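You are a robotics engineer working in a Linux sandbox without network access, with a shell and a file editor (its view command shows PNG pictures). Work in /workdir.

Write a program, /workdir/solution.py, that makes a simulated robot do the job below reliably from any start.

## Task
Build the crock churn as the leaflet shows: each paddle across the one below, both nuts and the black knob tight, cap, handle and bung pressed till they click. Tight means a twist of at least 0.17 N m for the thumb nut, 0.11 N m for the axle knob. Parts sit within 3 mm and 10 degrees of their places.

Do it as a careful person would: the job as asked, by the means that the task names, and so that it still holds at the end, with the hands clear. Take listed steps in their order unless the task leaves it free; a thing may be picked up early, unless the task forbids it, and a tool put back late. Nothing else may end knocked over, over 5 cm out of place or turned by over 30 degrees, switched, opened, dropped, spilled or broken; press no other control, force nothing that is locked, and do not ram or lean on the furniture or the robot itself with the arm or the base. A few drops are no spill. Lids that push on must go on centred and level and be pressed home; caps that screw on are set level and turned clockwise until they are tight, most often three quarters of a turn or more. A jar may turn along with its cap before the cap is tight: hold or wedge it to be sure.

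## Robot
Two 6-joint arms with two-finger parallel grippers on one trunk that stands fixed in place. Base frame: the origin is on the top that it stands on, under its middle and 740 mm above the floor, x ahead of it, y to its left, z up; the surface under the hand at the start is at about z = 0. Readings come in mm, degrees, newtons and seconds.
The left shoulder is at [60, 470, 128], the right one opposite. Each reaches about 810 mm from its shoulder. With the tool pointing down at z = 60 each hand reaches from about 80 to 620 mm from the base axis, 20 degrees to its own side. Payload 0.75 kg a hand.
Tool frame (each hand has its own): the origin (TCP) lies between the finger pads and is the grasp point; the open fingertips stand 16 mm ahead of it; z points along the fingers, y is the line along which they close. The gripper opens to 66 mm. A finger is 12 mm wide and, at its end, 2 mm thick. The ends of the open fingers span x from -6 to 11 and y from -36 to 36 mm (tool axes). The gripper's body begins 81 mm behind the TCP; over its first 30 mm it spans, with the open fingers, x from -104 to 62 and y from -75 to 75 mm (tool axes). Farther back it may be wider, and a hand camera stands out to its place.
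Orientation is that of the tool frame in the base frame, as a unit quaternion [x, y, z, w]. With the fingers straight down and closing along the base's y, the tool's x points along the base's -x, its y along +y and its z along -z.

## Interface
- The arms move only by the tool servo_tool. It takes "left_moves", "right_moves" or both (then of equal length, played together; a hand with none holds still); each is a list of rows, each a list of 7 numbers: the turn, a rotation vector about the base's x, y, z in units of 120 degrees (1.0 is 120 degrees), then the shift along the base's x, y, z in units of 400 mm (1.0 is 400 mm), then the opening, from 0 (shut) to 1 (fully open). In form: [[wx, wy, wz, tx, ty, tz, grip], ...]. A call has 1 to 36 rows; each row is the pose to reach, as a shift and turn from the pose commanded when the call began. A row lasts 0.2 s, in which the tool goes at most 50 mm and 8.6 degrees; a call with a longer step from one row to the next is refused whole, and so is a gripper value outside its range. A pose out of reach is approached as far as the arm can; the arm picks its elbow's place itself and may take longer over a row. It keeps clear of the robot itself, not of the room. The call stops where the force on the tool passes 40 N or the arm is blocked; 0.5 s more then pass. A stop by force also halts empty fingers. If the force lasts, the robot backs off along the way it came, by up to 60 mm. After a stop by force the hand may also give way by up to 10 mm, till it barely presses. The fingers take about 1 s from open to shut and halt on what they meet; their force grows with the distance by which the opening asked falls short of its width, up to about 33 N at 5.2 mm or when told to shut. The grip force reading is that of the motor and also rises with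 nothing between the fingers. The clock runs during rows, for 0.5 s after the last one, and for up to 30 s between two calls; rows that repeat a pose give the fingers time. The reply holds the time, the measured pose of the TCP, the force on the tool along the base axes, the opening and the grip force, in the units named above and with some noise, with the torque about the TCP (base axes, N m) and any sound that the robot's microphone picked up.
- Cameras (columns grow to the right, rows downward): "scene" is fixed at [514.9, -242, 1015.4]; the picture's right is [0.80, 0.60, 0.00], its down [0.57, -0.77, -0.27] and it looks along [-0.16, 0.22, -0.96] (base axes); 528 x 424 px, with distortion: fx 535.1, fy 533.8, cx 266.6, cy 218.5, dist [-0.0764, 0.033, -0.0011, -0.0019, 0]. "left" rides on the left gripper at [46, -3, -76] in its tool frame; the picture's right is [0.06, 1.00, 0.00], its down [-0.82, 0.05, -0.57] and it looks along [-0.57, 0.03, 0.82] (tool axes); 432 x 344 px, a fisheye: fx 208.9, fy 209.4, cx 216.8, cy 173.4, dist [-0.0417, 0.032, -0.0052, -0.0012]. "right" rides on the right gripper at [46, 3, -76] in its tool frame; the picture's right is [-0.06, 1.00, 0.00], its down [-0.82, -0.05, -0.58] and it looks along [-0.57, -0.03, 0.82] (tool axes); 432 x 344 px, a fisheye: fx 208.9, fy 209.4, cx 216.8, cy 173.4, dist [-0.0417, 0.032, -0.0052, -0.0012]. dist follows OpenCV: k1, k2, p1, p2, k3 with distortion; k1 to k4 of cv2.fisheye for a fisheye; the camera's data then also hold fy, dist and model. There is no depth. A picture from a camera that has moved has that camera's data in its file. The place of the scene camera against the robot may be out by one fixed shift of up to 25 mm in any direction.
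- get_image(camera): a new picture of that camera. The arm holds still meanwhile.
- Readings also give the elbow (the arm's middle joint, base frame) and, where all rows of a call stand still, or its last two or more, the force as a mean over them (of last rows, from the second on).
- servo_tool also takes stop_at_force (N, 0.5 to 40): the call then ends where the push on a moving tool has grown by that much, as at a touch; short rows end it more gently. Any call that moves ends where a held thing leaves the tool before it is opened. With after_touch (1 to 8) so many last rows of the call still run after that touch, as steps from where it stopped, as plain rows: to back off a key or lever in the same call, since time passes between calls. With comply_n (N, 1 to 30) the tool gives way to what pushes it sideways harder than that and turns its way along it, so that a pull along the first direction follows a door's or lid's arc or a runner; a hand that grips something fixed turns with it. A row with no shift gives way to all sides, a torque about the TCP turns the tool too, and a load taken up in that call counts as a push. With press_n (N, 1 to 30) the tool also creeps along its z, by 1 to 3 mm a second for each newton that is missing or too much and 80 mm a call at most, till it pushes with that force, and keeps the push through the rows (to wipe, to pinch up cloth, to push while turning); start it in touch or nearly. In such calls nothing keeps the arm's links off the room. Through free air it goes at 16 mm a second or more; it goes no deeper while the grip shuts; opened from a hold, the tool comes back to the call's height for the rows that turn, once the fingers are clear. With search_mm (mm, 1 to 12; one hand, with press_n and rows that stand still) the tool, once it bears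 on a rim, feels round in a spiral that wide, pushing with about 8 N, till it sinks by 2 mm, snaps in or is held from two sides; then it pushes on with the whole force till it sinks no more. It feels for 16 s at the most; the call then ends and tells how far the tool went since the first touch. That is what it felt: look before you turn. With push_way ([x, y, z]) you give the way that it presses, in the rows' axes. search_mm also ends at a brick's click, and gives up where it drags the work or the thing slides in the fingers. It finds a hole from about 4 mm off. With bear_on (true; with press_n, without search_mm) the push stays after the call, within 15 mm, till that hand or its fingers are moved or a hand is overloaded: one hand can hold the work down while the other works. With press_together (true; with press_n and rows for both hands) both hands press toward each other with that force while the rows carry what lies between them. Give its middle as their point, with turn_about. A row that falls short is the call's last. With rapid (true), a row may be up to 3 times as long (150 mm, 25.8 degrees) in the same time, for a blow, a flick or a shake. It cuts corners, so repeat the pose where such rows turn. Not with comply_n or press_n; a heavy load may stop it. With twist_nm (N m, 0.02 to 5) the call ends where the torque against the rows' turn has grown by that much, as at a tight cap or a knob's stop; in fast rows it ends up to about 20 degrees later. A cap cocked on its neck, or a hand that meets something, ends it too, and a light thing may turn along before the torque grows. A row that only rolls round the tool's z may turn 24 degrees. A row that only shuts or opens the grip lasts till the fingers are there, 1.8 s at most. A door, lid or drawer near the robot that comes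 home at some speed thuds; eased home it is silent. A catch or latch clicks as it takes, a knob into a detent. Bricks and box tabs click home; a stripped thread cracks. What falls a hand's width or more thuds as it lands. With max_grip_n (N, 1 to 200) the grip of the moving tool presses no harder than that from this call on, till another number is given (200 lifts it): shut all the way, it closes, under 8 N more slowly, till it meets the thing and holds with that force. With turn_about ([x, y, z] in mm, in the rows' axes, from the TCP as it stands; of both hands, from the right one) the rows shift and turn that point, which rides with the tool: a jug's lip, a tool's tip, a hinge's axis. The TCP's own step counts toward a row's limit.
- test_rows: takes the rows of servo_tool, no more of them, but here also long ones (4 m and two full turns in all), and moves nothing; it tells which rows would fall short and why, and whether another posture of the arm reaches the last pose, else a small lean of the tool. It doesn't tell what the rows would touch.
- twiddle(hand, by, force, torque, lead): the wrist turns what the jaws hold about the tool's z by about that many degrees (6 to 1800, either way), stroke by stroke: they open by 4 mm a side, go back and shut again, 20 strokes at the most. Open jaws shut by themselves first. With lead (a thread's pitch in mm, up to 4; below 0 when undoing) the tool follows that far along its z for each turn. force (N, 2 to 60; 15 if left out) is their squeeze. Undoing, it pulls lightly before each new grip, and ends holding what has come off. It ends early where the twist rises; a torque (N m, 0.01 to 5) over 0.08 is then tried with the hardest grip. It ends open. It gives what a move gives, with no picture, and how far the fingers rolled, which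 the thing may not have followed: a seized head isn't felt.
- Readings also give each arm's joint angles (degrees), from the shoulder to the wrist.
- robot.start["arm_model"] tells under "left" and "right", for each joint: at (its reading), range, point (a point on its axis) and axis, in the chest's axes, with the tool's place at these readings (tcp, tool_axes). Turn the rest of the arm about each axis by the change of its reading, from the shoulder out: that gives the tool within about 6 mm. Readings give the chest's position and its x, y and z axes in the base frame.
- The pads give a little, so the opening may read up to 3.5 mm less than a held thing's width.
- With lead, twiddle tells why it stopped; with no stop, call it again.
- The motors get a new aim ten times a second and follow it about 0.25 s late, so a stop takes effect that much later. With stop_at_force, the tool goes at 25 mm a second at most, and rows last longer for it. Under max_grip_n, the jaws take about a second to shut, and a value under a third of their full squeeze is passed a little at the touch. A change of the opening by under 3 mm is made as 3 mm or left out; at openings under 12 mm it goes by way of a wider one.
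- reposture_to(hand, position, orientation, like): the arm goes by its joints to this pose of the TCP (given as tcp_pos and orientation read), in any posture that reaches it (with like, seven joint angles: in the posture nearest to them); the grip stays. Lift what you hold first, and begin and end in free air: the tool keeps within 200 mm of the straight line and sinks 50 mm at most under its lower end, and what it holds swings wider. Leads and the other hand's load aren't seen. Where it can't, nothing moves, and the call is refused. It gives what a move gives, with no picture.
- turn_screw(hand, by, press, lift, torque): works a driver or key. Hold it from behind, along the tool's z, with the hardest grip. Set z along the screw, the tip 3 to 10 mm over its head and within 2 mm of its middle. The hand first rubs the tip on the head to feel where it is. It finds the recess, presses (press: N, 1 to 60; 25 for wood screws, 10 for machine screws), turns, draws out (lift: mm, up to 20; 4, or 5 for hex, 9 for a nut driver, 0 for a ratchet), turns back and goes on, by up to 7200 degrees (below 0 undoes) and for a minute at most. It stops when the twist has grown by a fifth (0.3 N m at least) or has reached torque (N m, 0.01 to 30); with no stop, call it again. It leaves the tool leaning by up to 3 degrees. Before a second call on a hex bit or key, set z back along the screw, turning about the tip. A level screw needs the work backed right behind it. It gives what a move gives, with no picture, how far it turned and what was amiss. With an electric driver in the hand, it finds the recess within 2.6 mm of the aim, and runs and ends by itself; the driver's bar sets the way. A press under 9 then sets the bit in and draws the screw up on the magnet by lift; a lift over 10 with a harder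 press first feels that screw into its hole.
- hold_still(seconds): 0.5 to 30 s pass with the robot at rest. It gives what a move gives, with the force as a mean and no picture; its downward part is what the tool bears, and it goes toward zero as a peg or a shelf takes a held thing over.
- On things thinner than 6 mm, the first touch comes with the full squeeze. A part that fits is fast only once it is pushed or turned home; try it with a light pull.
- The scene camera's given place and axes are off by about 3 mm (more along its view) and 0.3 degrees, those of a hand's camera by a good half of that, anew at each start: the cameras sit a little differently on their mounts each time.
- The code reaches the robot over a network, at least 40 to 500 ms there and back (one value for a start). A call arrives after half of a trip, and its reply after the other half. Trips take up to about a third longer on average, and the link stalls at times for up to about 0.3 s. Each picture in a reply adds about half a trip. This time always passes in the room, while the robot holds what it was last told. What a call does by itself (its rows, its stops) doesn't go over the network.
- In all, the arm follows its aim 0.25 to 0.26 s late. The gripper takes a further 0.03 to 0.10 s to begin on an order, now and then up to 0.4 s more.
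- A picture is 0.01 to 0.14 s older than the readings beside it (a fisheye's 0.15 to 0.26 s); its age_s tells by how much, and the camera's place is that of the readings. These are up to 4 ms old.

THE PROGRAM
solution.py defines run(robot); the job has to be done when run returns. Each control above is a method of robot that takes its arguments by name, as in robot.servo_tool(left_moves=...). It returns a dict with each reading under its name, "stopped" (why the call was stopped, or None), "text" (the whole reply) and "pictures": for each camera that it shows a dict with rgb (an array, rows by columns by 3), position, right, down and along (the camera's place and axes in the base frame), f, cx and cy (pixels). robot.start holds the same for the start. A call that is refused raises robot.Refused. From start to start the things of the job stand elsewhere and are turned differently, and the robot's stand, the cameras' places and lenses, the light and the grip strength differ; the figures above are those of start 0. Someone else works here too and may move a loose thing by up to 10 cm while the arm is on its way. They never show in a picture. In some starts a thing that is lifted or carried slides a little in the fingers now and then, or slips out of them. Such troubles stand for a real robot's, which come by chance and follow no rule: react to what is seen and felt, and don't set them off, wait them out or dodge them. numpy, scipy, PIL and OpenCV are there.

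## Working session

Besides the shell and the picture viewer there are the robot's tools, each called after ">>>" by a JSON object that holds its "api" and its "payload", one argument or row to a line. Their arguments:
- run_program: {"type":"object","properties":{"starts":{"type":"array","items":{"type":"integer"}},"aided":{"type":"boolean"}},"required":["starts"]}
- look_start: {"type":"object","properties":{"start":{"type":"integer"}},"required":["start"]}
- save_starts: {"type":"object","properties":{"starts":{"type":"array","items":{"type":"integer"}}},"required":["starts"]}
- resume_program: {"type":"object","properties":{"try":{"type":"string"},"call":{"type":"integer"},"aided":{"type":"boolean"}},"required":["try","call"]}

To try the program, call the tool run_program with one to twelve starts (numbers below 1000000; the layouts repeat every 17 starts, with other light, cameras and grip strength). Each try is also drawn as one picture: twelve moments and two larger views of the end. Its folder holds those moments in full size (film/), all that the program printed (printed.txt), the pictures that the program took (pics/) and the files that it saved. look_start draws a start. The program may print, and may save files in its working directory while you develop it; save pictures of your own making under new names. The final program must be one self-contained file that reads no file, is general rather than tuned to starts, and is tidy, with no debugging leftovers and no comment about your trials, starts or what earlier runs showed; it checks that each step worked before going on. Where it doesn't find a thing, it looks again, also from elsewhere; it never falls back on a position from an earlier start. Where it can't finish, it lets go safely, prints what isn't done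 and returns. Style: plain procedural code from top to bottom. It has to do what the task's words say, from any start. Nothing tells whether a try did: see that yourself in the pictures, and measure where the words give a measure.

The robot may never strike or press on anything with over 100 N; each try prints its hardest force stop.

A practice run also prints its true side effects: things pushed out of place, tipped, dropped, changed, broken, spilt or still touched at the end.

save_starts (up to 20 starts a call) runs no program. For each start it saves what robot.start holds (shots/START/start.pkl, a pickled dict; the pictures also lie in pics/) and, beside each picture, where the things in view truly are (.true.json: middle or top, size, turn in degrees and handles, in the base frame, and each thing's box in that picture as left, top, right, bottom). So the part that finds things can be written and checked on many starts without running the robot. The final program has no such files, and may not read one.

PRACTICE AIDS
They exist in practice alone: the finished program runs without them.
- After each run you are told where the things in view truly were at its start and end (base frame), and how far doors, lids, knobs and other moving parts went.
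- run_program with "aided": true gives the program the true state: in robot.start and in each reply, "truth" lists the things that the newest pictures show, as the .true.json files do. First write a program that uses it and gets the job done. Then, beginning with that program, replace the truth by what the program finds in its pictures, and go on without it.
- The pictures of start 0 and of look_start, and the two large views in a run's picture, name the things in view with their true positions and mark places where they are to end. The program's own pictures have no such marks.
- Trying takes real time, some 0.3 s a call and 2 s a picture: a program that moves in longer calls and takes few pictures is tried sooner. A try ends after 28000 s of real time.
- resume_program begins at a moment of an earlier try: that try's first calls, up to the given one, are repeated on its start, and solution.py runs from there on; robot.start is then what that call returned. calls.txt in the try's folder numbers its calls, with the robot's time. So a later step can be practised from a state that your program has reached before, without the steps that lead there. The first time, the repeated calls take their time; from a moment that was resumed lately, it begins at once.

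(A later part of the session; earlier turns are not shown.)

```bash
cd /workdir && cat src/20_vision.py src/30_shapes.py
```

```text
# ---------------------------------------------------------------- pictures and edge fits

def pose(p=(0, 0, 0), R=np.eye(3)):
    T = np.eye(4)
    T[:3, :3], T[:3, 3] = R, p
    return T


def flat(x=0., y=0., z=0., yaw=0.):
    return pose((x, y, z), about(2, yaw))


def apply(T, P):
    return np.asarray(P, float) @ T[:3, :3].T + T[:3, 3]


def yaw_of(T):
    return np.arctan2(T[1, 0], T[0, 0])


def nudged(T, d):
    """T shifted by d[:3] and turned by d[3:], both in its own axes."""
    return T @ pose(d[:3], turn(d[3:]))


def apart(A, B):
    """The nudge that takes A to B."""
    D = inv(A) @ B
    return np.r_[D[:3, 3], rotvec(D[:3, :3])]


def camera_pose(pic):
    return pose(pic['position'], Rotation.from_matrix(np.column_stack([pic['right'], pic['down'], pic['along']])).as_matrix())


def pixels(view, X):
    """Pixels of points given in the camera's axes."""
    k, x, y, z = view['dist'], X[..., 0], X[..., 1], X[..., 2]
    if view['model'] == 'fisheye':
        r = np.hypot(x, y) + 1e-9
        t = np.arctan2(r, z)
        t2 = t * t
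        s = t * (1 + t2 * (k[0] + t2 * (k[1] + t2 * (k[2] + t2 * k[3])))) / r
        a, b = x * s, y * s
    else:
        x, y = x / z, y / z
        r = x * x + y * y
        s = 1 + r * (k[0] + r * (k[1] + r * k[4]))
        a, b = x * s + 2 * k[2] * x * y + k[3] * (r + 2 * x * x), y * s + k[2] * (r + 2 * y * y) + 2 * k[3] * x * y
    return np.stack([view['f'] * a + view['cx'], view['fy'] * b + view['cy']], -1)


def sample(image, uv, how=cv2.INTER_LINEAR):
    uv = np.asarray(uv, np.float32)
    if uv.ndim == 2:
        return sample(image, uv[None], how)[0] if len(uv) else np.zeros((0,) + image.shape[2:])
    return cv2.remap(image, uv[..., 0], uv[..., 1], how)


def as_view(pic):
    """A picture with a mask of where the lens shows anything."""
    lit = cv2.blur(pic['rgb'].max(2), (5, 5)) > 6
    v, u = np.indices(lit.shape)
    out = np.hypot(u - pic['cx'], v - pic['cy'])
    clear = (out < np.percentile(out[lit], 99.5) - 4) | (pic['model'] != 'fisheye')
    clear[:4] = clear[-4:] = clear[:, :4] = clear[:, -4:] = False
    return dict(pic, image=pic['rgb'].astype(np.float32), clear=clear.astype(np.uint8))


def finger_lines(gap, side):
    """Corners of a finger's outline as its camera sees it: outer ridge, tip, inner edge."""
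    return np.array([(15.7, 17.7, -20), (8.5, 2.3, 16), (8.5, 0, 16), (-1.15, 0, 16), (-18.5, 4.9, -30)]) * (1, side, 1) + (
        0, side * gap / 2, 0)


def hide_fingers(view, mount, gap):
    for side in (-1, 1):
        c = finger_lines(gap, side)
        c = np.vstack([c[0] + (8, side * 70, -12), c[0] + (8, side * 3, -12), c, c[4] + (c[4] - c[3]) * .9])
        uv = pixels(view, apply(inv(mount), np.vstack([np.linspace(a, b, 6) for a, b in zip(c, c[1:])])))
        far = view['cx'] + side * 400
        uv = np.vstack([(far, uv[0, 1]), uv, (uv[-1, 0], 400), (far, 400)]).round().astype(np.int32)
        cv2.fillPoly(view['clear'], [uv], 0)
        cv2.polylines(view['clear'], [uv], True, 0, 5)


def rod(r, z0, z1, x=0., y=0., bore=0.):
    return dict(at=np.array([x, y]), r=r, z=(z0, z1), bore=bore)


def block(hx, hy, z0, z1, x=0., y=0.):
    return dict(at=np.array([x, y]), half=np.array([hx, hy]), z=(z0, z1))


def ring(r, z, x=0., y=0.):
    """Edge points of a level circle: place and tangent."""
    a = np.linspace(0, 2 * np.pi, int(8 + 2.2 * r), endpoint=False)
    return np.column_stack([x + r * np.cos(a), y + r * np.sin(a), z + 0 * a, -np.sin(a), np.cos(a), 0 * a])


def stroke(a, b):
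    a, b = np.array(a, float), np.array(b, float)
    n = max(1, int(norm(b - a) / 2.6))
    return np.column_stack([a + np.outer((np.arange(n) + .5) / n, b - a), np.tile((b - a) / norm(b - a), (n, 1))])


def frame(hx, hy, z, x=0., y=0.):
    c = [(x + i * hx, y + j * hy, z) for i, j in ((-1, -1), (1, -1), (1, 1), (-1, 1))]
    return np.vstack([stroke(c[i - 1], c[i]) for i in range(4)])


def shaded(solids, P, eye):
    """Which of the points P the solids hide from the eye."""
    D, out = eye - P + 1e-9, np.zeros(len(P), bool)
    for s in solids:
        ends = (np.array([s['z'][0] + .15, s['z'][1] - .15])[:, None] - P[:, 2]) / D[:, 2]
        t0, t1 = np.maximum(ends.min(0), 0), np.minimum(ends.max(0), 1)
        p, d = P[:, :2] - s['at'], D[:, :2]
        if 'r' in s:
            nearest = np.clip(-(p * d).sum(1) / (d * d).sum(1), t0, t1)
            far = [np.hypot(*(p + t[:, None] * d).T) for t in (nearest, t0, t1)]
            out |= (t0 < t1) & (far[0] < s['r'] - .15) & (np.maximum(far[1], far[2]) > s['bore'] + .15 * (s['bore'] > 0))
        else:
            ends = (np.array([-1, 1])[:, None, None] * (s['half'] - .15) - p) / d
            out |= np.maximum(t0, ends.min(0).max(1)) < np.minimum(t1, ends.max(0).min(1))
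    return out


def outline(shape, eye):
    """The edges of a shape that can be seen from the eye, given in the shape's own axes."""
    edges = list(shape.get('marks', []))
    for s in shape['solids']:
        (x, y), (z0, z1) = s['at'], s['z']
        if 'r' in s:
            edges += [ring(s['r'], z, x, y) for z in s['z']] + ([ring(s['bore'], z1, x, y)] if s['bore'] else [])
            d = eye[:2] - s['at']
            sides = [np.arctan2(d[1], d[0]) + i * np.arccos(s['r'] / norm(d)) for i in (-1, 1) if norm(d) > 1.2 * s['r']]
            corners = [s['at'] + s['r'] * np.array([np.cos(a), np.sin(a)]) for a in sides]
        else:
            edges += [frame(*s['half'], z, x, y) for z in s['z']]
            corners = [s['at'] + s['half'] * (i, j) for i in (-1, 1) for j in (-1, 1)]
        edges += [stroke((*c, z0), (*c, z1))[1::2] for c in corners]
    E = np.vstack(edges)
    return E[~shaded(shape['solids'] + shape.get('unseen', []), E[:, :3], eye)]


def seen_edges(view, shape, T, others=()):
    """Edge points of a shape at T (camera axes) that nothing hides, with their pixels and normals in the picture."""
    E = outline(shape, inv(T)[:3, 3])
    for other, U in others:
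        E = E[~shaded(other['solids'] + other.get('unseen', []), apply(inv(U) @ T, E[:, :3]), inv(U)[:3, 3])]
    uv = pixels(view, apply(T, E[:, :3]))
    along = pixels(view, apply(T, E[:, :3] + .1 * E[:, 3:])) - uv
    normal = along[:, ::-1] * (1, -1) / (np.linalg.norm(along, axis=1)[:, None] + 1e-12)
    ok = sample(view['clear'], uv, cv2.INTER_NEAREST) > 0
    return E[ok, :3], uv[ok], normal[ok]


def nearest_edges(view, uv, normal, reach):
    """How far along each normal the picture's edge lies, and how strong it is."""
    s = np.arange(-np.ceil(reach) - 1, np.ceil(reach) + 1.1, .5)
    line = uv[:, None] + s[:, None] * normal[:, None]
    side = .8 * normal[:, None, ::-1] * (1, -1)
    profile = sum(sample(view['image'], line + i * side, cv2.INTER_CUBIC) for i in (-1, 0, 1)) / 3
    g = np.linalg.norm(profile[:, 2:] - profile[:, :-2], axis=2)
    peak = (g[:, 1:-1] >= g[:, :-2]) & (g[:, 1:-1] > g[:, 2:])
    worth = np.where(peak, np.sqrt(g[:, 1:-1]) * np.exp(-.5 * (s[2:-2] / reach) ** 2), 0)
    i, k = worth.argmax(1) + 1, np.arange(len(uv))
    a, b, c = g[k, i - 1], g[k, i], g[k, i + 1]
    return s[i + 1] + .25 * np.clip((a - c) / (a - 2 * b + c - 1e-9), -2, 2), b * (worth.max(1) > 0)


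def fit(view, shape, T, spread, others=(), reaches=(4, 3, 2, 1.5, 1.2), prior=None):
    """Fit a shape to the picture from T (camera axes). spread is how far it may be from the prior pose, per
    axis of nudged. Gives the pose, what the picture tells about it, and the share of its edges that were met."""
    prior = T if prior is None else prior
    stiff = np.diag(1 / np.square(spread)) if np.ndim(spread) == 1 else inv(spread)
    for reach in reaches:
        P, uv, normal = seen_edges(view, shape, T, others)
        if len(P) < 8:
            return T, np.zeros((6, 6)), 0.
        off, strength = nearest_edges(view, uv, normal, reach)
        J = np.column_stack([((pixels(view, apply(nudged(T, d), P)) - uv) * normal).sum(1) / 1e-3 for d in np.eye(6) * 1e-3])
        d, back = np.zeros(6), apart(T, prior)
        for _ in range(6):
            w = np.clip((strength - 5) / 25, 0, 1) / (1 + ((off - J @ d) / (.25 * reach)) ** 2) / .5 ** 2
            told = J.T @ (J * w[:, None])
            d = np.linalg.solve(told + stiff, J.T @ (w * off) + stiff @ back)
        T = nudged(T, d)
    met = np.clip((strength - 5) / 10, 0, 1) * np.exp(-.5 * ((off - J @ d) / .6) ** 2)
    return T, told, float(met.sum() / (len(met) + 5))


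def ortho(view, C, centre, half, step):
    """The picture laid on the level plane through centre, and where it is clear. Rows run along y."""
    g = np.arange(-half, half + 1) * step
    X = apply(inv(C), centre + np.stack([*np.meshgrid(g, g), np.zeros((len(g), len(g)))], -1))
    uv = pixels(view, X)
    return sample(view['image'], uv), sample(view['clear'], uv, cv2.INTER_NEAREST) * (X[..., 2] > 0)


def search(view, C, shape, guess, radius, yaws, most=3):
    """The likeliest places of an upright shape within radius of the guess, by the run of its edges."""
    eye, centre = C[:3, 3], guess[:3, 3] + shape['face'] * UP
    grain = norm(eye - centre) / view['f']
    step = max(.8 * grain, shape['size'] / 45)
    kernels = []
    for yaw in yaws:
        T = flat(*guess[:3, 3], yaw)
        E = outline(shape, apply(inv(T), eye))
        a, b = [(eye + (P - eye) * (centre[2] - eye[2]) / (P[:, 2:] - eye[2]) - centre)[:, :2] / step
                for P in (apply(T, E[:, :3]), apply(T, E[:, :3] + E[:, 3:]))]
        kernels.append((a.round().astype(int), np.round(np.arctan2(*(b - a).T[::-1]) * 12 / np.pi).astype(int) % 12))
    n, rim = int(radius / step) + 1, max(np.abs(k[0]).max() for k in kernels)
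    image, clear = ortho(view, C, centre, n + rim, step)
    gx, gy = [cv2.Sobel(image, cv2.CV_32F, *d) * grain / step / 8 for d in ((1, 0), (0, 1))]
    c, s = (gy * gy - gx * gx).sum(2), -2 * (gx * gy).sum(2)
    runs = [np.sqrt(np.maximum(c * np.cos(a) + s * np.sin(a) - .5 * np.hypot(c, s), 0) * 2) for a in np.arange(12) * np.pi / 6]
    runs = [np.where(clear, g / (g + 10), .2).astype(np.float32) for g in runs]
    score = np.array([sum(runs[k][rim + y:rim + y + 2 * n + 1, rim + x:rim + x + 2 * n + 1] for (x, y), k in zip(*kernel))
                      / len(kernel[1]) for kernel in kernels])
    best, found = score.max(0), []
    for _ in range(most):
        y, x = np.unravel_index(best.argmax(), best.shape)
        if best[y, x] > 0:
            found.append((float(best[y, x]), flat(*(guess[:3, 3] + step * np.array([x - n, y - n, 0])),
                                                  yaws[score[:, y, x].argmax()])))
        cv2.circle(best, (int(x), int(y)), int(10 / step) + 1, 0, -1)
    return found


# ---------------------------------------------------------------- the things, in mm, each standing on z = 0
# solids and marks give edges, unseen only hides them, bulk is what the hand must keep off; period is the turn after
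# which the thing looks the same; width, floor and jaws tell how it is gripped: how wide it is there, how low the
# fingertips may go, and along which of its directions (degrees) the jaws may close.

ANY = range(0, 360, 15)
LUGS = [stroke((s * x0, y0, 84), (s * x1, y1, 84)) for s in (-1, 1)
        for x0, y0, x1, y1 in ((79.7, -9.8, 79.7, 9.8), (60, -9.8, 79.7, -9.8), (60, 9.8, 79.7, 9.8))]
BLADES = [block(16.2, 2.8, 0, 11.6, x) for x in (-27.3, 27.3)]
SHAPES = dict(
    crock=dict(solids=[rod(2.2, 84, 104, x) for x in (-70, 70)],
               marks=[ring(58.3, 84), ring(49.8, 84), ring(10.8, 22.5), ring(4, 22.5)] + LUGS,
               unseen=[rod(57.5, 0, 83.5, bore=50.5)] + [block(10, 9.3, 76, 83.5, x) for x in (-69, 69)],
               face=84, size=80, period=180),
    shaft=dict(solids=[rod(8.8, 15, 18), block(5, 5, 18, 98), rod(2.7, 98, 108)], bulk=[rod(9, 0, 108)],
               face=55, size=9, top=108, period=90, width=10, floor=76, jaws=(0, 90, 180, 270)),
    paddle=dict(solids=[rod(12, 0, 12.4)] + BLADES, marks=[frame(5.2, 5.2, 12.4)],
                face=12, size=44, top=12.4, period=180, width=24, floor=0, jaws=ANY, beside=BLADES),
    plate=dict(solids=[block(83, 59, 0, 9.7), rod(12.9, 9.7, 21.4, 0, -37.1, 9.25), rod(4.5, 9.7, 31, 0, 45.5), rod(2.1, 31, 40.8, 0, 45.5)],
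               marks=[ring(7.65, 9.7), ring(3.55, 9.7, -70), ring(3.55, 9.7, 70)],
               face=10, size=100, top=21.4, period=360, width=26, floor=10, at=(0, -37.1), jaws=ANY),
    nut=dict(solids=[rod(12.1, 2.3, 11.8)], marks=[ring(3.3, 11.8)], face=12, size=12, period=0, width=24.5, top=12, floor=0, jaws=ANY),
    pinion=dict(solids=[], marks=[ring(9.6, 11.6), frame(5.3, 5.3, 11.6)], bulk=[rod(15, 0, 12)],
                face=12, size=15, top=12, period=180, width=28, floor=0, jaws=range(0, 360, 36)),
    cap=dict(solids=[rod(8.6, 0, 10)], marks=[ring(7.7, 13.7)], unseen=[rod(7.5, 10, 13.5)],
             face=13, size=9, top=14, period=0, width=17.5, floor=0, jaws=ANY),
    wheel=dict(solids=[rod(10.8, 7.8, 21.8, bore=5.45), rod(2.7, 7.8, 20.4, 0, 23.7)], marks=[ring(29.25, 7.8)],
               bulk=[rod(35, 0, 8), rod(11, 8, 22), rod(3, 8, 21, 0, 23.7)],
               face=8, size=35, top=22, period=360, width=21.6, floor=8, jaws=ANY, beside=[rod(7, 8, 21, 0, 23.7)]),
    knob=dict(solids=[rod(11.9, .5, 11.9)], face=12, size=12, period=0, width=24, top=12, floor=0, jaws=ANY),
    handle=dict(solids=[rod(7.8, 0, 38)], marks=[ring(8.3, 48.5)], unseen=[rod(9, 41, 47)], bulk=[rod(9.5, 0, 50)],
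                face=25, size=9.5, top=50, period=0, width=18, floor=24, jaws=ANY),
    bung=dict(solids=[rod(7.9, 0, 9.6), rod(11.9, 9.6, 19)], marks=[ring(10, 21)], unseen=[rod(9.8, 19, 20.8)],
              face=19, size=12, top=21, period=0, width=24, floor=10, jaws=ANY),
    leaflet=dict(solids=[], bulk=[dict(block(210, 96.5, 0, 265), slope=1.45)], face=130, size=230, period=360),
    socket=dict(solids=[rod(14, 0, 14)], size=14), rack=dict(solids=[block(60, 59, -12, 0)], size=84))
FINGERS = dict(solids=[], marks=[stroke(c[i], c[i + 1]) for c in (finger_lines(66, -1), finger_lines(66, 1)) for i in (0, 2, 3)])
```

```bash
cd /workdir && cat src/40_world.py src/50_plan.py
```

```text
# ---------------------------------------------------------------- where arms, cameras and things truly are
# One Kalman filter holds, for each arm, 6 joint offsets, 3 sags and 6 errors of its camera's mount; then 6 errors
# of the scene camera; then the crock's x, y and yaw, and the height of the board.

SLOT = dict(left=0, right=15, scene=30)
LOOSE = np.array([4, 4, .3, .003, .003, .12])          # how far a lying thing may be from where it was last seen
FIXED = np.array([.1, .1, .15, .002, .002, .002])
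GOOD = .42                                             # share of its edges that a thing must show


def start_filter(start):
    arm = np.r_[np.radians([.6, .9, .7, 2.5, 2, 3, .9, .7, .7]), .5, .5, .7, np.radians([.2, .2, .2])]
    S['x'] = np.zeros(40)
    S['x'][39] = 10
    S['cov'] = np.diag(np.r_[arm, arm, 14, 14, 14, .006, .006, .006, 50, 50, .3, 1.5] ** 2)
    for hand in HANDS:
        pic = start['pictures'][hand]
        given = inv(pose(*read_pose(start, hand))) @ camera_pose(pic)
        T, _, score = fit(as_view(pic), FINGERS, inv(given), np.array([1.5, 1.5, 2, .002, .002, .002]), reaches=(8, 6, 4, 3, 2, 1.5))
        S[hand].update(given=given, mount=inv(T) if score > .6 else given, last_look=S[hand]['q'])


def flex(hand, q, x=None):
    """True joint angles less the read ones."""
    x = (S['x'] if x is None else x)[SLOT[hand]:]
    a, b, c = np.cos([q[1], q[2] - q[1], q[2] - q[1] + q[4]])
    return x[:6] + np.array([0, -x[6] * (.6 * a + .35 * b + .08 * c), x[7] * (.8 * b + .2 * c), 0, x[8] * c, 0])


def tool(hand, q=None, x=None):
    q = S[hand]['q'] if q is None else q
    return pose(*chain(hand, q + flex(hand, q, x))[2:])


def reading_for(hand, T):
    """The joint readings at which the tool truly is at T."""
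    q = joints(hand, T[:3, 3], T[:3, :3])
    return q - flex(hand, q - flex(hand, q))


def camera(view, x=None):
    x, name = S['x'] if x is None else x, view['name']
    if name == 'scene':
        return nudged(camera_pose(view), x[30:36])
    return tool(name, view['q'], x) @ nudged(S[name]['mount'], x[SLOT[name] + 9:SLOT[name] + 15])


def base(x=None):
    x = S['x'] if x is None else x
    return flat(x[36], x[37], x[39], x[38])


def look(name, pic=None):
    view = as_view(pic or S['robot'].get_image(camera=name)['pictures'][name])
    view['name'] = name
    if name != 'scene':
        arm, i = S[name], SLOT[name] + np.arange(6)
        read = camera_pose(view) @ inv(arm['given'])
        view['q'] = joints(name, read[:3, 3], read[:3, :3])
        hide_fingers(view, arm['mount'], arm['gap'] + 1.5 * bool(arm['held']))
        S['cov'][i, i] += (.002 * min(np.abs(view['q'] - arm['last_look'])[:5].max(), .5) * np.array([.5, .5, .7, 1, 1, 1])) ** 2
        arm['last_look'] = view['q']
    return view


def where(thing, x=None):
    """A thing's pose: in a hand, on the churn, or lying on the board."""
    if thing['state'] == 'held':
        return tool(thing['hand'], x=x) @ thing['pose']
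    if thing['state'] == 'built':
        return base(x) @ thing['pose']
    return flat(z=(S['x'] if x is None else x)[39]) @ thing['pose']


def hiders(view, but):
    C = inv(camera(view))
    return [(t['shape'], C @ where(t)) for t in S['things'] if t is not but and t['state'] in ('held', 'built')]


def measure(view, thing, spread, guess=None, learn=True, shape=None, **how):
    """Fit a thing where it is expected, within spread, and let the filter learn from it. Gives its pose and a score."""
    x, P = S['x'], S['cov']
    T0 = inv(camera(view)) @ where(thing)
    J = np.column_stack([apart(T0, inv(camera(view, x + e)) @ where(thing, x + e)) / 1e-5 for e in np.eye(40) * 1e-5])
    cov = J @ P @ J.T + np.diag(np.square(spread))
    T, told, score = fit(view, shape or thing['shape'], T0 if guess is None else inv(camera(view)) @ guess, cov,
                         hiders(view, thing), prior=T0, **how)
    if learn and score > GOOD:
        gain = P @ J.T @ inv(cov)
        S['x'] = x + gain @ apart(T0, T)
        P = P - gain @ (cov - inv(told + inv(cov))) @ gain.T
        S['cov'] = (P + P.T) / 2
    return camera(view) @ T, score


def yaws_near(shape, yaw, span):
    """The turns worth trying for a shape, within span degrees of yaw."""
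    span = min(span, shape['period'] / 2)
    return yaw + np.radians(np.linspace(-span, span, 2 * int(span / min(170 / shape['size'], 12)) + 1))


def see_landmark(view, radius=0):
    """Measure the crock, or the plate once it covers it."""
    mark = S['landmark']
    guesses = [None]
    if radius:
        W = where(mark)
        guesses = [T for _, T in search(view, camera(view), mark['shape'], W, radius, yaws_near(mark['shape'], yaw_of(W), 8), 2)]
        guesses = sorted(guesses + [None], key=lambda T: -measure(view, mark, FIXED, T, learn=False)[1])
    return measure(view, mark, FIXED, guesses[0])[1]


def see_lying(view, thing, radius, span):
    """Find a lying thing again within radius and span (degrees) of where it was; true if it was found."""
    W, shape, was = where(thing), thing['shape'], thing['pose']
    tries = []
    for _, T in search(view, camera(view), shape, W, radius, yaws_near(shape, yaw_of(W), span)):
        thing['pose'] = flat(T[0, 3], T[1, 3], was[2, 3], yaw_of(T))
        tries.append((measure(view, thing, LOOSE, learn=False)[1], thing['pose']))
    score, thing['pose'] = max(tries + [(0, was)], key=lambda t: t[0])
    if score < GOOD:
        thing['pose'] = was
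        return False
    T, score = measure(view, thing, LOOSE)
    thing['pose'] = flat(T[0, 3], T[1, 3], was[2, 3], yaw_of(T))
    thing['score'] = score
    return True


def see_held(view, thing, spread):
    """Measure how a thing sits in the fingers. spread is given along the tool's axes."""
    arm, G = S[thing['hand']], thing['pose']
    eye = inv(tool(thing['hand'], view['q'])) @ camera(view)
    pinch = G[:3, :3].T @ (PINCH - G[:3, 3])
    A = np.kron(np.eye(2), G[:3, :3].T)
    A[:3, 3:] = np.cross(pinch, G[:3, :3]).T
    T, _, score = fit(view, thing['shape'], inv(eye) @ G, A @ np.diag(np.square(spread)) @ A.T, reaches=(6, 4, 3, 2, 1.5, 1.2))
    if score > GOOD:
        thing['pose'] = eye @ T
    return score


# ---------------------------------------------------------------- planning and moving

PINCH = np.array([0., 0, 10])                          # where the pads meet a thing, in the tool's axes


def hand_points(gap):
    """Points on the outside of fingers, gripper and camera, in the tool's axes."""
    cuts = np.array([(16, -1.5, 8.5, 2.5), (-20, -15, 16, 18), (-34, -21, 27, 36), (-55, -29, 27, 42)])
    cuts = np.vstack([np.linspace(a, b, n, endpoint=False) for a, b, n in zip(cuts, cuts[1:], (8, 2, 2))] + [cuts[-1]])
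    pts = [(x, s * (gap / 2 + y), z) for z, x0, x1, w in cuts for x in (x0, (x0 + x1) / 2, x1) for y in (1, w) for s in (-1, 1)]
    pts += [(x, y, -81) for x in np.linspace(-104, 62, 9) for y in np.linspace(-1, 1, 7) * (75 if abs(x) < 30 else 42)]
    return np.array(pts + [(x, y, z) for x, z in ((40, -66), (64, -72)) for y in (-22, 0, 22)])


def bulk(shape):
    return shape.get('bulk') or shape['solids'] + shape.get('unseen', [])


def distance(solids, P):
    """How far each of the points P is from the solids."""
    out = []
    for s in solids:
        d = P[:, :2] - s['at']
        if 'r' in s:
            r = np.hypot(*d.T)
            side = np.maximum(r - s['r'], s['bore'] - r if s['bore'] else -99)
        else:
            e = np.abs(d) - s['half']
            side = np.hypot(*np.maximum(e, 0).T) + np.minimum(e.max(1), 0)
        over = P[:, 2] - s['z'][1]
        if 'slope' in s:
            over = np.maximum(over, (P[:, 2] - s['slope'] * (d[:, 1] + s['half'][1])) / np.hypot(1, s['slope']))
        out.append(np.hypot(np.maximum(side, 0), np.maximum(over, 0)) + np.minimum(np.maximum(side, over), 0))
    return np.min(out, 0)


def obstacles(but=None, near=None):
    """The solids of all that stands about; with near, only those round that pose that rise over it."""
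    world = []
    for thing in S['things']:
        if thing['state'] in ('lying', 'built', 'fixed') and thing is not but:
            W, solids = where(thing), bulk(thing['shape'])
            if near is not None:
                close = norm((W - near)[:2, 3]) < 170 + thing['shape']['size']
                solids = [s for s in solids if close and W[2, 3] + s['z'][1] > near[2, 3] + 1]
            world += [(solids, inv(W))] if solids else []
    return world


def room(P, world):
    """The least distance from the points P to the obstacles."""
    return min([distance(solids, apply(U, P)).min() for solids, U in world] + [99])


def body_points(thing):
    pts = []
    for s in bulk(thing['shape']):
        edge = ring(s['r'], s['z'][0], *s['at']) if 'r' in s else frame(*s['half'], s['z'][0], *s['at'])
        pts.append(edge[::4, :3])
    return np.vstack(pts)


def arm_room(hand, q):
    """How far the links stay from the leaflet; below zero also where a joint would be near its end."""
    ends = np.degrees([q[1] - .2, q[2] - .2, q[4] - .2, 2.18 - q[4], 1.9 - abs(q[3]), 2.95 - abs(q[5])]).min()
    if ends < 0:
        return ends
    elbow, wrist = chain(hand, q)[:2]
    shoulder, tilt = S[hand]['shoulder'], q[1] + .197
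    knee = shoulder + 300 * np.array([np.cos(tilt) * np.cos(q[0]), np.cos(tilt) * np.sin(q[0]), np.sin(tilt)])
    P = np.vstack([np.linspace(shoulder, knee, 31)[10:], np.linspace(elbow, wrist, 12) - 25 * UP])
    return distance(bulk(SHAPES['leaflet']), apply(inv(where(S['leaflet'])), P)).min() - 12


def can_reach(hand, T):
    q = joints(hand, T[:3, 3], T[:3, :3])
    return arm_room(hand, q) > 0


def raised(T, dz):
    return flat(z=dz) @ T


def grasp(shape, jaws, lean):
    """A thing's pose in the tool's axes, with the jaws closing along jaws and the fingers leaning about that line."""
    drop = (16 - PINCH[2]) * np.cos(lean) + (8.5 - PINCH[0]) * abs(np.sin(lean))
    R = about(2, jaws - np.pi / 2) @ about(1, np.pi - lean)
    return inv(pose(np.r_[shape.get('at', (0, 0)), shape['floor'] + 2 + drop] - R @ PINCH, R))


def go(hand, T, step=40, **how):
    return follow(hand, line(hand, S[hand]['q'], reading_for(hand, T), step), **how)


def lifted_clear(hand, T, height, points):
    """T raised till all the points are over the height; leaned and drawn in as far as the arm needs for that."""
    toward = np.r_[(T[:3, 3] - S[hand]['shoulder'])[:2], 0]
    toward /= norm(toward)
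    for lean in np.radians([0, 6, 12, 18, 24, 30]):
        U = pose(T[:3, 3], turn(lean * np.cross(toward, UP)) @ T[:3, :3])
        U = raised(U, max(0, height - apply(U, points)[:, 2].min()))
        if can_reach(hand, U):
            break
    return U


def travel(hand, T, grip=None):
    """Take the hand to T over everything that stands in between."""
    arm, world = S[hand], obstacles()
    points = hand_points(arm['gap'] if grip is None else max(arm['gap'], 66 * grip))
    if arm['held']:
        points = np.vstack([points, apply(arm['held']['pose'], body_points(arm['held']))])
    now = tool(hand)
    need = min(18, room(apply(now, points), world) - 2, room(apply(T, points), world) - 2)
    for height in range(0, 260, 20):
        q0, q1 = [reading_for(hand, lifted_clear(hand, U, height, points)) for U in (now, T)]
        across = arc(hand, q0, q1, 40)
        P = np.vstack([apply(tool(hand, q), points) for q in across])
        if room(P, world) > max(need, min(18, height / 6)) and P[:, 2].min() > min(S['x'][39] + 15, apply(T, points)[:, 2].min() - 1):
            break
    end = reading_for(hand, T)
    path = across if np.abs(q0 - arm['q']).max() < .01 else line(hand, arm['q'], q0, 30) + across
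    if np.abs(end - q1).max() > .01:
        path = path + line(hand, q1, end, 25)
    if arm.get('lost'):
        if np.abs(q0 - arm['q']).max() > .01:
            follow(hand, line(hand, arm['q'], q0, 30))
        reposture(hand, arm['q'])
        return travel(hand, T, grip)
    if fell_short(follow(hand, path, grip=grip)):
        raise Trouble('the %s arm was stopped on its way' % hand)


def wrist_for(hand, T, point):
    """Readings that put a point of the tool where T has it, with azimuth and bend left as they stand."""
    q, free = S[hand]['q'].copy(), [1, 3, 4, 5]

    def miss(q):
        U = tool(hand, q)
        return np.r_[apply(U, point) - apply(T, point), 50 * rotvec(U[:3, :3] @ T[:3, :3].T)[2]]
    for _ in range(3):
        J = np.column_stack([(miss(q + e) - miss(q)) / 1e-5 for e in np.eye(6)[free] * 1e-5])
        q[free] -= np.linalg.solve(J.T @ J + np.eye(4), J.T @ miss(q))
    return q


def above(hand, T, height):
    """The readings from which a dip of the whole arm by that height ends at T."""
    q = reading_for(hand, T)
    q[1] += height / norm((T[:3, 3] - S[hand]['shoulder'])[:2])
    return q


def come_above(hand, T, height, step=10):
    return follow(hand, line(hand, S[hand]['q'], above(hand, T, height), step))


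def settle(hand, T, point, height, within=.4):
    """Stand so that a dip brings a point of the tool to where T has it. The big joints stick and jump, so the
    last millimetres are left to the wrist."""
    arm = S[hand]
    for attempt in range(5):
        q = wrist_for(hand, T, point)
        if attempt in (0, 1) and norm(apart(tool(hand, q), T)[3:]) > np.radians(1.2):
            back = above(hand, T, height + 12)
            back[[0, 2]] -= np.sign(back[0] - arm['q'][0]) * .012, .015
            follow(hand, [back] * 2 + arc(hand, back, above(hand, T, height), 6))
            continue
        d = (q - arm['q']) * (0, 0, 0, 1, 1, 1)
        d[np.abs(d) < within / np.array([1, 1, 1, 280, 280, 40])] = 0
        if not d.any():
            break
        end = arm['q'] + d
        back = end - np.sign(d) * np.maximum(np.abs(d), .009)
        follow(hand, [back, back, (back + end) / 2, end])
    return norm((wrist_for(hand, T, point) - arm['q'])[3:5]) * 200


def dip(hand, depth, step=3, **how):
    """Lower the hand by the shoulder alone, which keeps the aim of the wrist."""
    q = S[hand]['q']
    end = q - np.eye(6)[1] * depth / norm((tool(hand)[:3, 3] - S[hand]['shoulder'])[:2])
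    return follow(hand, arc(hand, q, end, step), **how)


def set_jaws(hand, gap, **how):
    send(hand, [S[hand]['aim']], [min(gap / 66, 1.)], **how)


def park(hand):
    side = 1 if hand == 'left' else -1
    T = pose(S[hand]['shoulder'] * (1, 1, 0) + (310, 25 * side, 240), about(1, np.pi))
    if norm(tool(hand)[:3, 3] - T[:3, 3]) > 30:
        travel(hand, T)


class Trouble(Exception):
    pass
```

```bash
cd /workdir && cat src/60_grasp.py src/70_build.py
```

```text
# ---------------------------------------------------------------- choosing a grasp, taking up and setting down

SLIP = np.array([2, .4, 2, .03, .08, .08])             # how far a thing may sit from where the fingers were set on it


def leans_to(most):
    return np.radians([0] + [s * a for a in range(6, most + 1, 6) for s in (1, -1)])


def pose_cost(hand, T, points, world, lift):
    """What it costs to have the tool at T and to lift it from there; inf where that cannot be."""
    qs = [joints(hand, T[:3, 3] + dz * UP, T[:3, :3]) for dz in (0, lift)]
    spare = min(arm_room(hand, q) for q in qs)
    clear = room(apply(T, points), world) if spare > 0 else 0
    if clear < 2:
        return np.inf
    return np.degrees(np.arccos(min(-T[2, 2], 1))) + 40 / min(clear, 12) + 100 / min(spare + 2, 20) + 2 * qs[0][5] ** 2


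def jaws_free(shape, G, gap):
    """How far the fingers stay from the other parts of the thing that they grip."""
    return distance(shape['beside'], apply(inv(G), hand_points(gap)[:60])).min() if 'beside' in shape else 99


def grasp_costs(hand, thing, W, gap, lift, leans, falls=(0,), shove=False):
    """What each grasp of a thing at W costs, by jaws and lean, and how far above W the hand has to stay.
    With shove, the closing fingers may turn the thing."""
    shape = thing['shape']
    world, points = obstacles(thing, W), hand_points(gap)
    costs = np.full((len(shape['jaws']), len(leans)), np.inf)
    stays = np.zeros(costs.shape)
    for i, j in np.ndindex(costs.shape):
        G = grasp(shape, np.radians(shape['jaws'][i]), leans[j])
        T = W @ inv(G)
        if not can_reach(hand, raised(T, falls[-1])) or apply(inv(G), points)[:, 2].min() < shape['floor'] + 1:
            continue
        free = jaws_free(shape, G, gap if shove else shape['width'])
        for fall in falls if free > (2 if shove else .3) else ():
            costs[i, j] = pose_cost(hand, raised(T, fall), points, world, lift - fall) + fall / 4 + 12 / (2 + min(free, 6))
            stays[i, j] = fall
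            if np.isfinite(costs[i, j]):
                break
    return costs, stays


def plan_direct(thing, W, job):
    """The best hand and grasp for taking a thing from W straight to its seat."""
    shape, ways, leans = thing['shape'], [dict(cost=np.inf)], leans_to(job['lean'])
    jaws = np.array(shape['jaws'])
    turns = jaws[None] - jaws[:, None]
    for hand in HANDS:
        if hand not in job['costs']:
            job['costs'][hand] = grasp_costs(hand, thing, seat(job), shape['width'] + 8, job['clear'] + 22, leans, job['falls'])
        put, stays = job['costs'][hand]
        if np.isfinite(put.min()):
            take = grasp_costs(hand, thing, W, shape['width'] + 18, 45, leans)[0]
            total = take[:, None] + put[None] + np.where(turns % (shape['period'] or 1), np.inf, 0)[..., None]
            i, k, j = np.unravel_index(total.argmin(), total.shape)
            ways.append(dict(cost=total[i, k, j], hand=hand, grasp=grasp(shape, np.radians(jaws[i]), leans[j]),
                             gap=shape['width'] + 18, turn=np.radians(turns[i, k]), fall=stays[k, j]))
    return min(ways, key=lambda way: way['cost'])


def plan_fetch(thing):
    """The easiest grasp of a thing by any hand, however it leans."""
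    shape, ways, leans = thing['shape'], [], leans_to(54)
    gap = 66 if 'beside' in shape else shape['width'] + 22
    for hand in HANDS:
        take = grasp_costs(hand, thing, where(thing), gap, 45, leans, shove=True)[0]
        i, j = np.unravel_index(take.argmin(), take.shape)
        ways.append(dict(cost=take[i, j], hand=hand, grasp=grasp(shape, np.radians(shape['jaws'][i]), leans[j]), gap=gap))
    return min(ways, key=lambda way: way['cost'])


def free_spots(thing, job):
    """Places on the board, or on the plate while that lies there, from which a thing is easily brought to its seat."""
    grid = np.stack(np.meshgrid(np.arange(0, 800, 10.), np.arange(-500, 500, 10.), [S['x'][39]]), -1).reshape(-1, 3)
    grid = grid[[cv2.pointPolygonTest(S['board'], (x, y), True) > -25 for x, y, _ in grid]]
    free = np.min([distance(solids, apply(U, grid)) for solids, U in obstacles(thing)], 0) - thing['shape']['size']
    far = np.min([np.linalg.norm(grid - S[hand]['shoulder'], axis=1) for hand in HANDS if np.isfinite(job['costs'][hand][0].min())], 0)
    stretch = np.linalg.norm(grid - S[thing['hand']]['shoulder'], axis=1)
    spots = []
    for k in np.argsort(np.maximum(far, 500) + np.maximum(stretch, 540) - np.minimum(free, 40)):
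        if free[k] > 15 and len(spots) < 6 and all(norm(grid[k] - p) > 25 for p in spots):
            spots.append(grid[k])
    plate = part('plate')
    return spots + [apply(where(plate), (x, 0, 10)) for x in (-48, 48) if plate['state'] == 'lying' and plate is not thing]


def plan_spot(thing, job):
    """Where to set a held thing down so that it can be taken up well."""
    shape, points, puts = thing['shape'], hand_points(thing['shape']['width'] + 14), []
    for p in free_spots(thing, job):
        world, here = obstacles(thing, pose(p)), []
        for yaw in np.radians(ANY):
            spot = flat(*p, yaw)
            if room(apply(spot, body_points(thing)), world) > 12:
                here.append((pose_cost(thing['hand'], spot @ inv(thing['pose']), points, world, 45), spot))
        puts += sorted(here, key=lambda put: put[0])[:3 if shape['period'] else 1]
    puts = [(cost / 3 + plan_direct(thing, spot, job)['cost'], spot) for cost, spot in puts if np.isfinite(cost)]
    return min(puts + [(np.inf, None)], key=lambda put: put[0])


def use(hand):
    """Get the other arm out of the way."""
    park(HANDS[1 - HANDS.index(hand)])


def turned_free(shape, G):
    """A grasp after the closing fingers have turned the thing till they are clear of its other parts."""
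    turns = sorted(np.radians(range(-60, 61, 3)), key=abs)
    return next((G @ flat(yaw=a) for a in turns if jaws_free(shape, G @ flat(yaw=a), shape['width']) > 0), G)


def take_up(thing, way):
    hand, shape, G = way['hand'], thing['shape'], way['grasp']
    arm, clear = S[hand], shape['top'] + 3 - shape['floor']
    use(hand)
    travel(hand, raised(where(thing) @ inv(G), max(45, clear + 15)), grip=way['gap'] / 66)
    if not see_lying(look(hand), thing, 25, 20):
        raise Trouble('the %s is not where it was' % thing['name'])
    come_above(hand, where(thing) @ inv(G), clear, 15)
    if not see_lying(look(hand), thing, 6, 6):
        raise Trouble('the %s is not where it was' % thing['name'])
    T = where(thing) @ inv(G)
    settle(hand, T, PINCH, clear, .6)
    dip(hand, (tool(hand) - T)[2, 3], 5, learn=False)
    G = inv(tool(hand)) @ where(thing)
    set_jaws(hand, 0)
    if abs(arm['gap'] + 1.5 - shape['width']) > 4:
        raise Trouble('the fingers missed the %s' % thing['name'])
    G[1, 3] -= apply(G, np.r_[shape.get('at', (0, 0)), shape['floor'] + 8])[1]
    thing.update(state='held', hand=hand, pose=turned_free(shape, G))
    arm['held'] = thing
    go(hand, raised(T, 30), 10)
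    see_held(look(hand), thing, SLIP)


def let_go(thing, state, W, gap):
    hand = thing['hand']
    set_jaws(hand, gap)
    S[hand]['held'] = None
    thing.update(state=state, pose=inv(base() if state == 'built' else flat(z=S['x'][39])) @ W)


def set_down(thing, spot):
    hand = thing['hand']
    travel(hand, raised(spot, 25) @ inv(thing['pose']))
    go(hand, raised(spot, 4) @ inv(thing['pose']), 10)
    go(hand, raised(spot, -3) @ inv(thing['pose']), 3, learn=False)
    W = where(thing)
    let_go(thing, 'lying', flat(W[0, 3], W[1, 3], spot[2, 3], yaw_of(W)), thing['shape']['width'] + 14)
    go(hand, raised(tool(hand), 40), 12)


# ---------------------------------------------------------------- putting the parts together

def part(name, k=0):
    return [t for t in S['things'] if t['name'] == name][k]


def new_job(name, on, rel, entry, clear, lean=18, falls=(0,), bite=3):
    return dict(name=name, on=on, rel=rel, entry=entry, clear=clear, lean=lean, falls=falls, bite=bite, costs={})


def seat(job):
    return where(part(job['on'])) @ job['rel']


def over(thing, job, height):
    """The tool's pose with the held thing so high over its seat."""
    return seat(job) @ flat(z=height, yaw=job['turn']) @ inv(thing['pose'])


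def height_of(thing, job):
    return (inv(seat(job)) @ where(thing))[2, 3]


def fetch(thing, job):
    way = plan_direct(thing, where(thing), job)
    if not np.isfinite(way['cost']):
        way = plan_fetch(thing)
        if not np.isfinite(way['cost']):
            raise Trouble('no hand can reach the %s' % thing['name'])
        take_up(thing, way)
        set_down(thing, plan_spot(thing, job)[1])
        way = plan_direct(thing, where(thing), job)
    job.update(turn=way['turn'], fall=way['fall'])
    take_up(thing, way)


def see_built(view, thing, spread):
    T, score = measure(view, thing, spread, learn=False)
    if score > GOOD:
        thing['pose'] = inv(base()) @ T
    return score


def sight(thing, job, radius=0):
    view = look(thing['hand'])
    see_held(view, thing, SLIP / 2)
    see_landmark(view, radius)
    if job['on'] in PLAY:
        see_built(view, part(job['on']), PLAY[job['on']])


PLAY = dict(shaft=np.array([.3, .3, .3, .02, .02, .05]), wheel=np.array([.5, .5, .3, .01, .01, .1]))


def bring(thing, job):
    hand = thing['hand']
    travel(hand, over(thing, job, job['clear'] + 24))
    sight(thing, job, 20)
    come_above(hand, over(thing, job, job['clear']), 8)
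    sight(thing, job)


def engage(thing, job):
    """Lower the held thing past the mouth of its seat; where it stands on the rim, lift, look and try beside."""
    hand, entry, foot = thing['hand'], job['entry'], thing['pose'][:3, 3]
    for dx, dy in ((0, 0), (0, 0), (.8, 0), (-.8, 0), (0, .8), (0, -.8), (1.6, 0), (-1.6, 0)):
        side = pose(tool(hand)[:3, :3] @ (dx, dy, 0))
        if job['clear'] > entry + 10:
            settle(hand, side @ over(thing, job, job['clear']), foot, 8, 1)
            come_above(hand, side @ over(thing, job, entry), 8, 5)
        settle(hand, side @ over(thing, job, entry), foot, job['clear'] - entry + 6)
        dip(hand, height_of(thing, job) - entry + 7, learn=False)
        if height_of(thing, job) < entry - job['bite']:
            return
        go(hand, side @ over(thing, job, job['clear'] + 20), 6, learn=False)
        come_above(hand, over(thing, job, job['clear']), 8)
        sight(thing, job)
    raise Trouble('the %s does not go on' % thing['name'])


def release(thing, job):
    hand = thing['hand']
    let_go(thing, 'built', seat(job) @ flat(yaw=job['turn']), thing['shape']['width'] + 8)
    go(hand, raised(tool(hand), job['clear'] - job['fall'] + 20), 12, learn=False)


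def slide_on(thing, job):
    bring(thing, job)
    engage(thing, job)
    T = tool(thing['hand'])
    go(thing['hand'], raised(T, (job['fall'] or -3) - height_of(thing, job)), 5, learn=False)
    release(thing, job)


def jobs():
    return ([new_job('shaft', 'crock', flat(z=8), 14, 14)]
            + [new_job('paddle', 'shaft', flat(z=19.5 + 13 * i, yaw=i * np.pi / 2), 78.5 - 13 * i, 88.5 - 13 * i, 6, range(0, 41, 5))
               for i in range(4)]
            + [new_job('plate', 'crock', flat(z=84.5), 20, 32)]
            + [new_job('nut', 'crock', flat(x, 0, 95), 9, 9, 0, bite=1.5) for x in (-70, 70)]
            + [new_job('pinion', 'shaft', flat(z=86), 12, 22, 6),
               new_job('cap', 'shaft', flat(z=98), 10, 10, 6),
               new_job('wheel', 'plate', flat(0, 45.5, 10), 21, 31),
               new_job('knob', 'plate', flat(0, 45.5, 31), 10, 10, 0),
               new_job('handle', 'wheel', flat(0, 23.7, 8), 12.5, 26, 6),
               new_job('bung', 'plate', flat(0, -37.1, 12), 9.6, 9.6, 6)])
```

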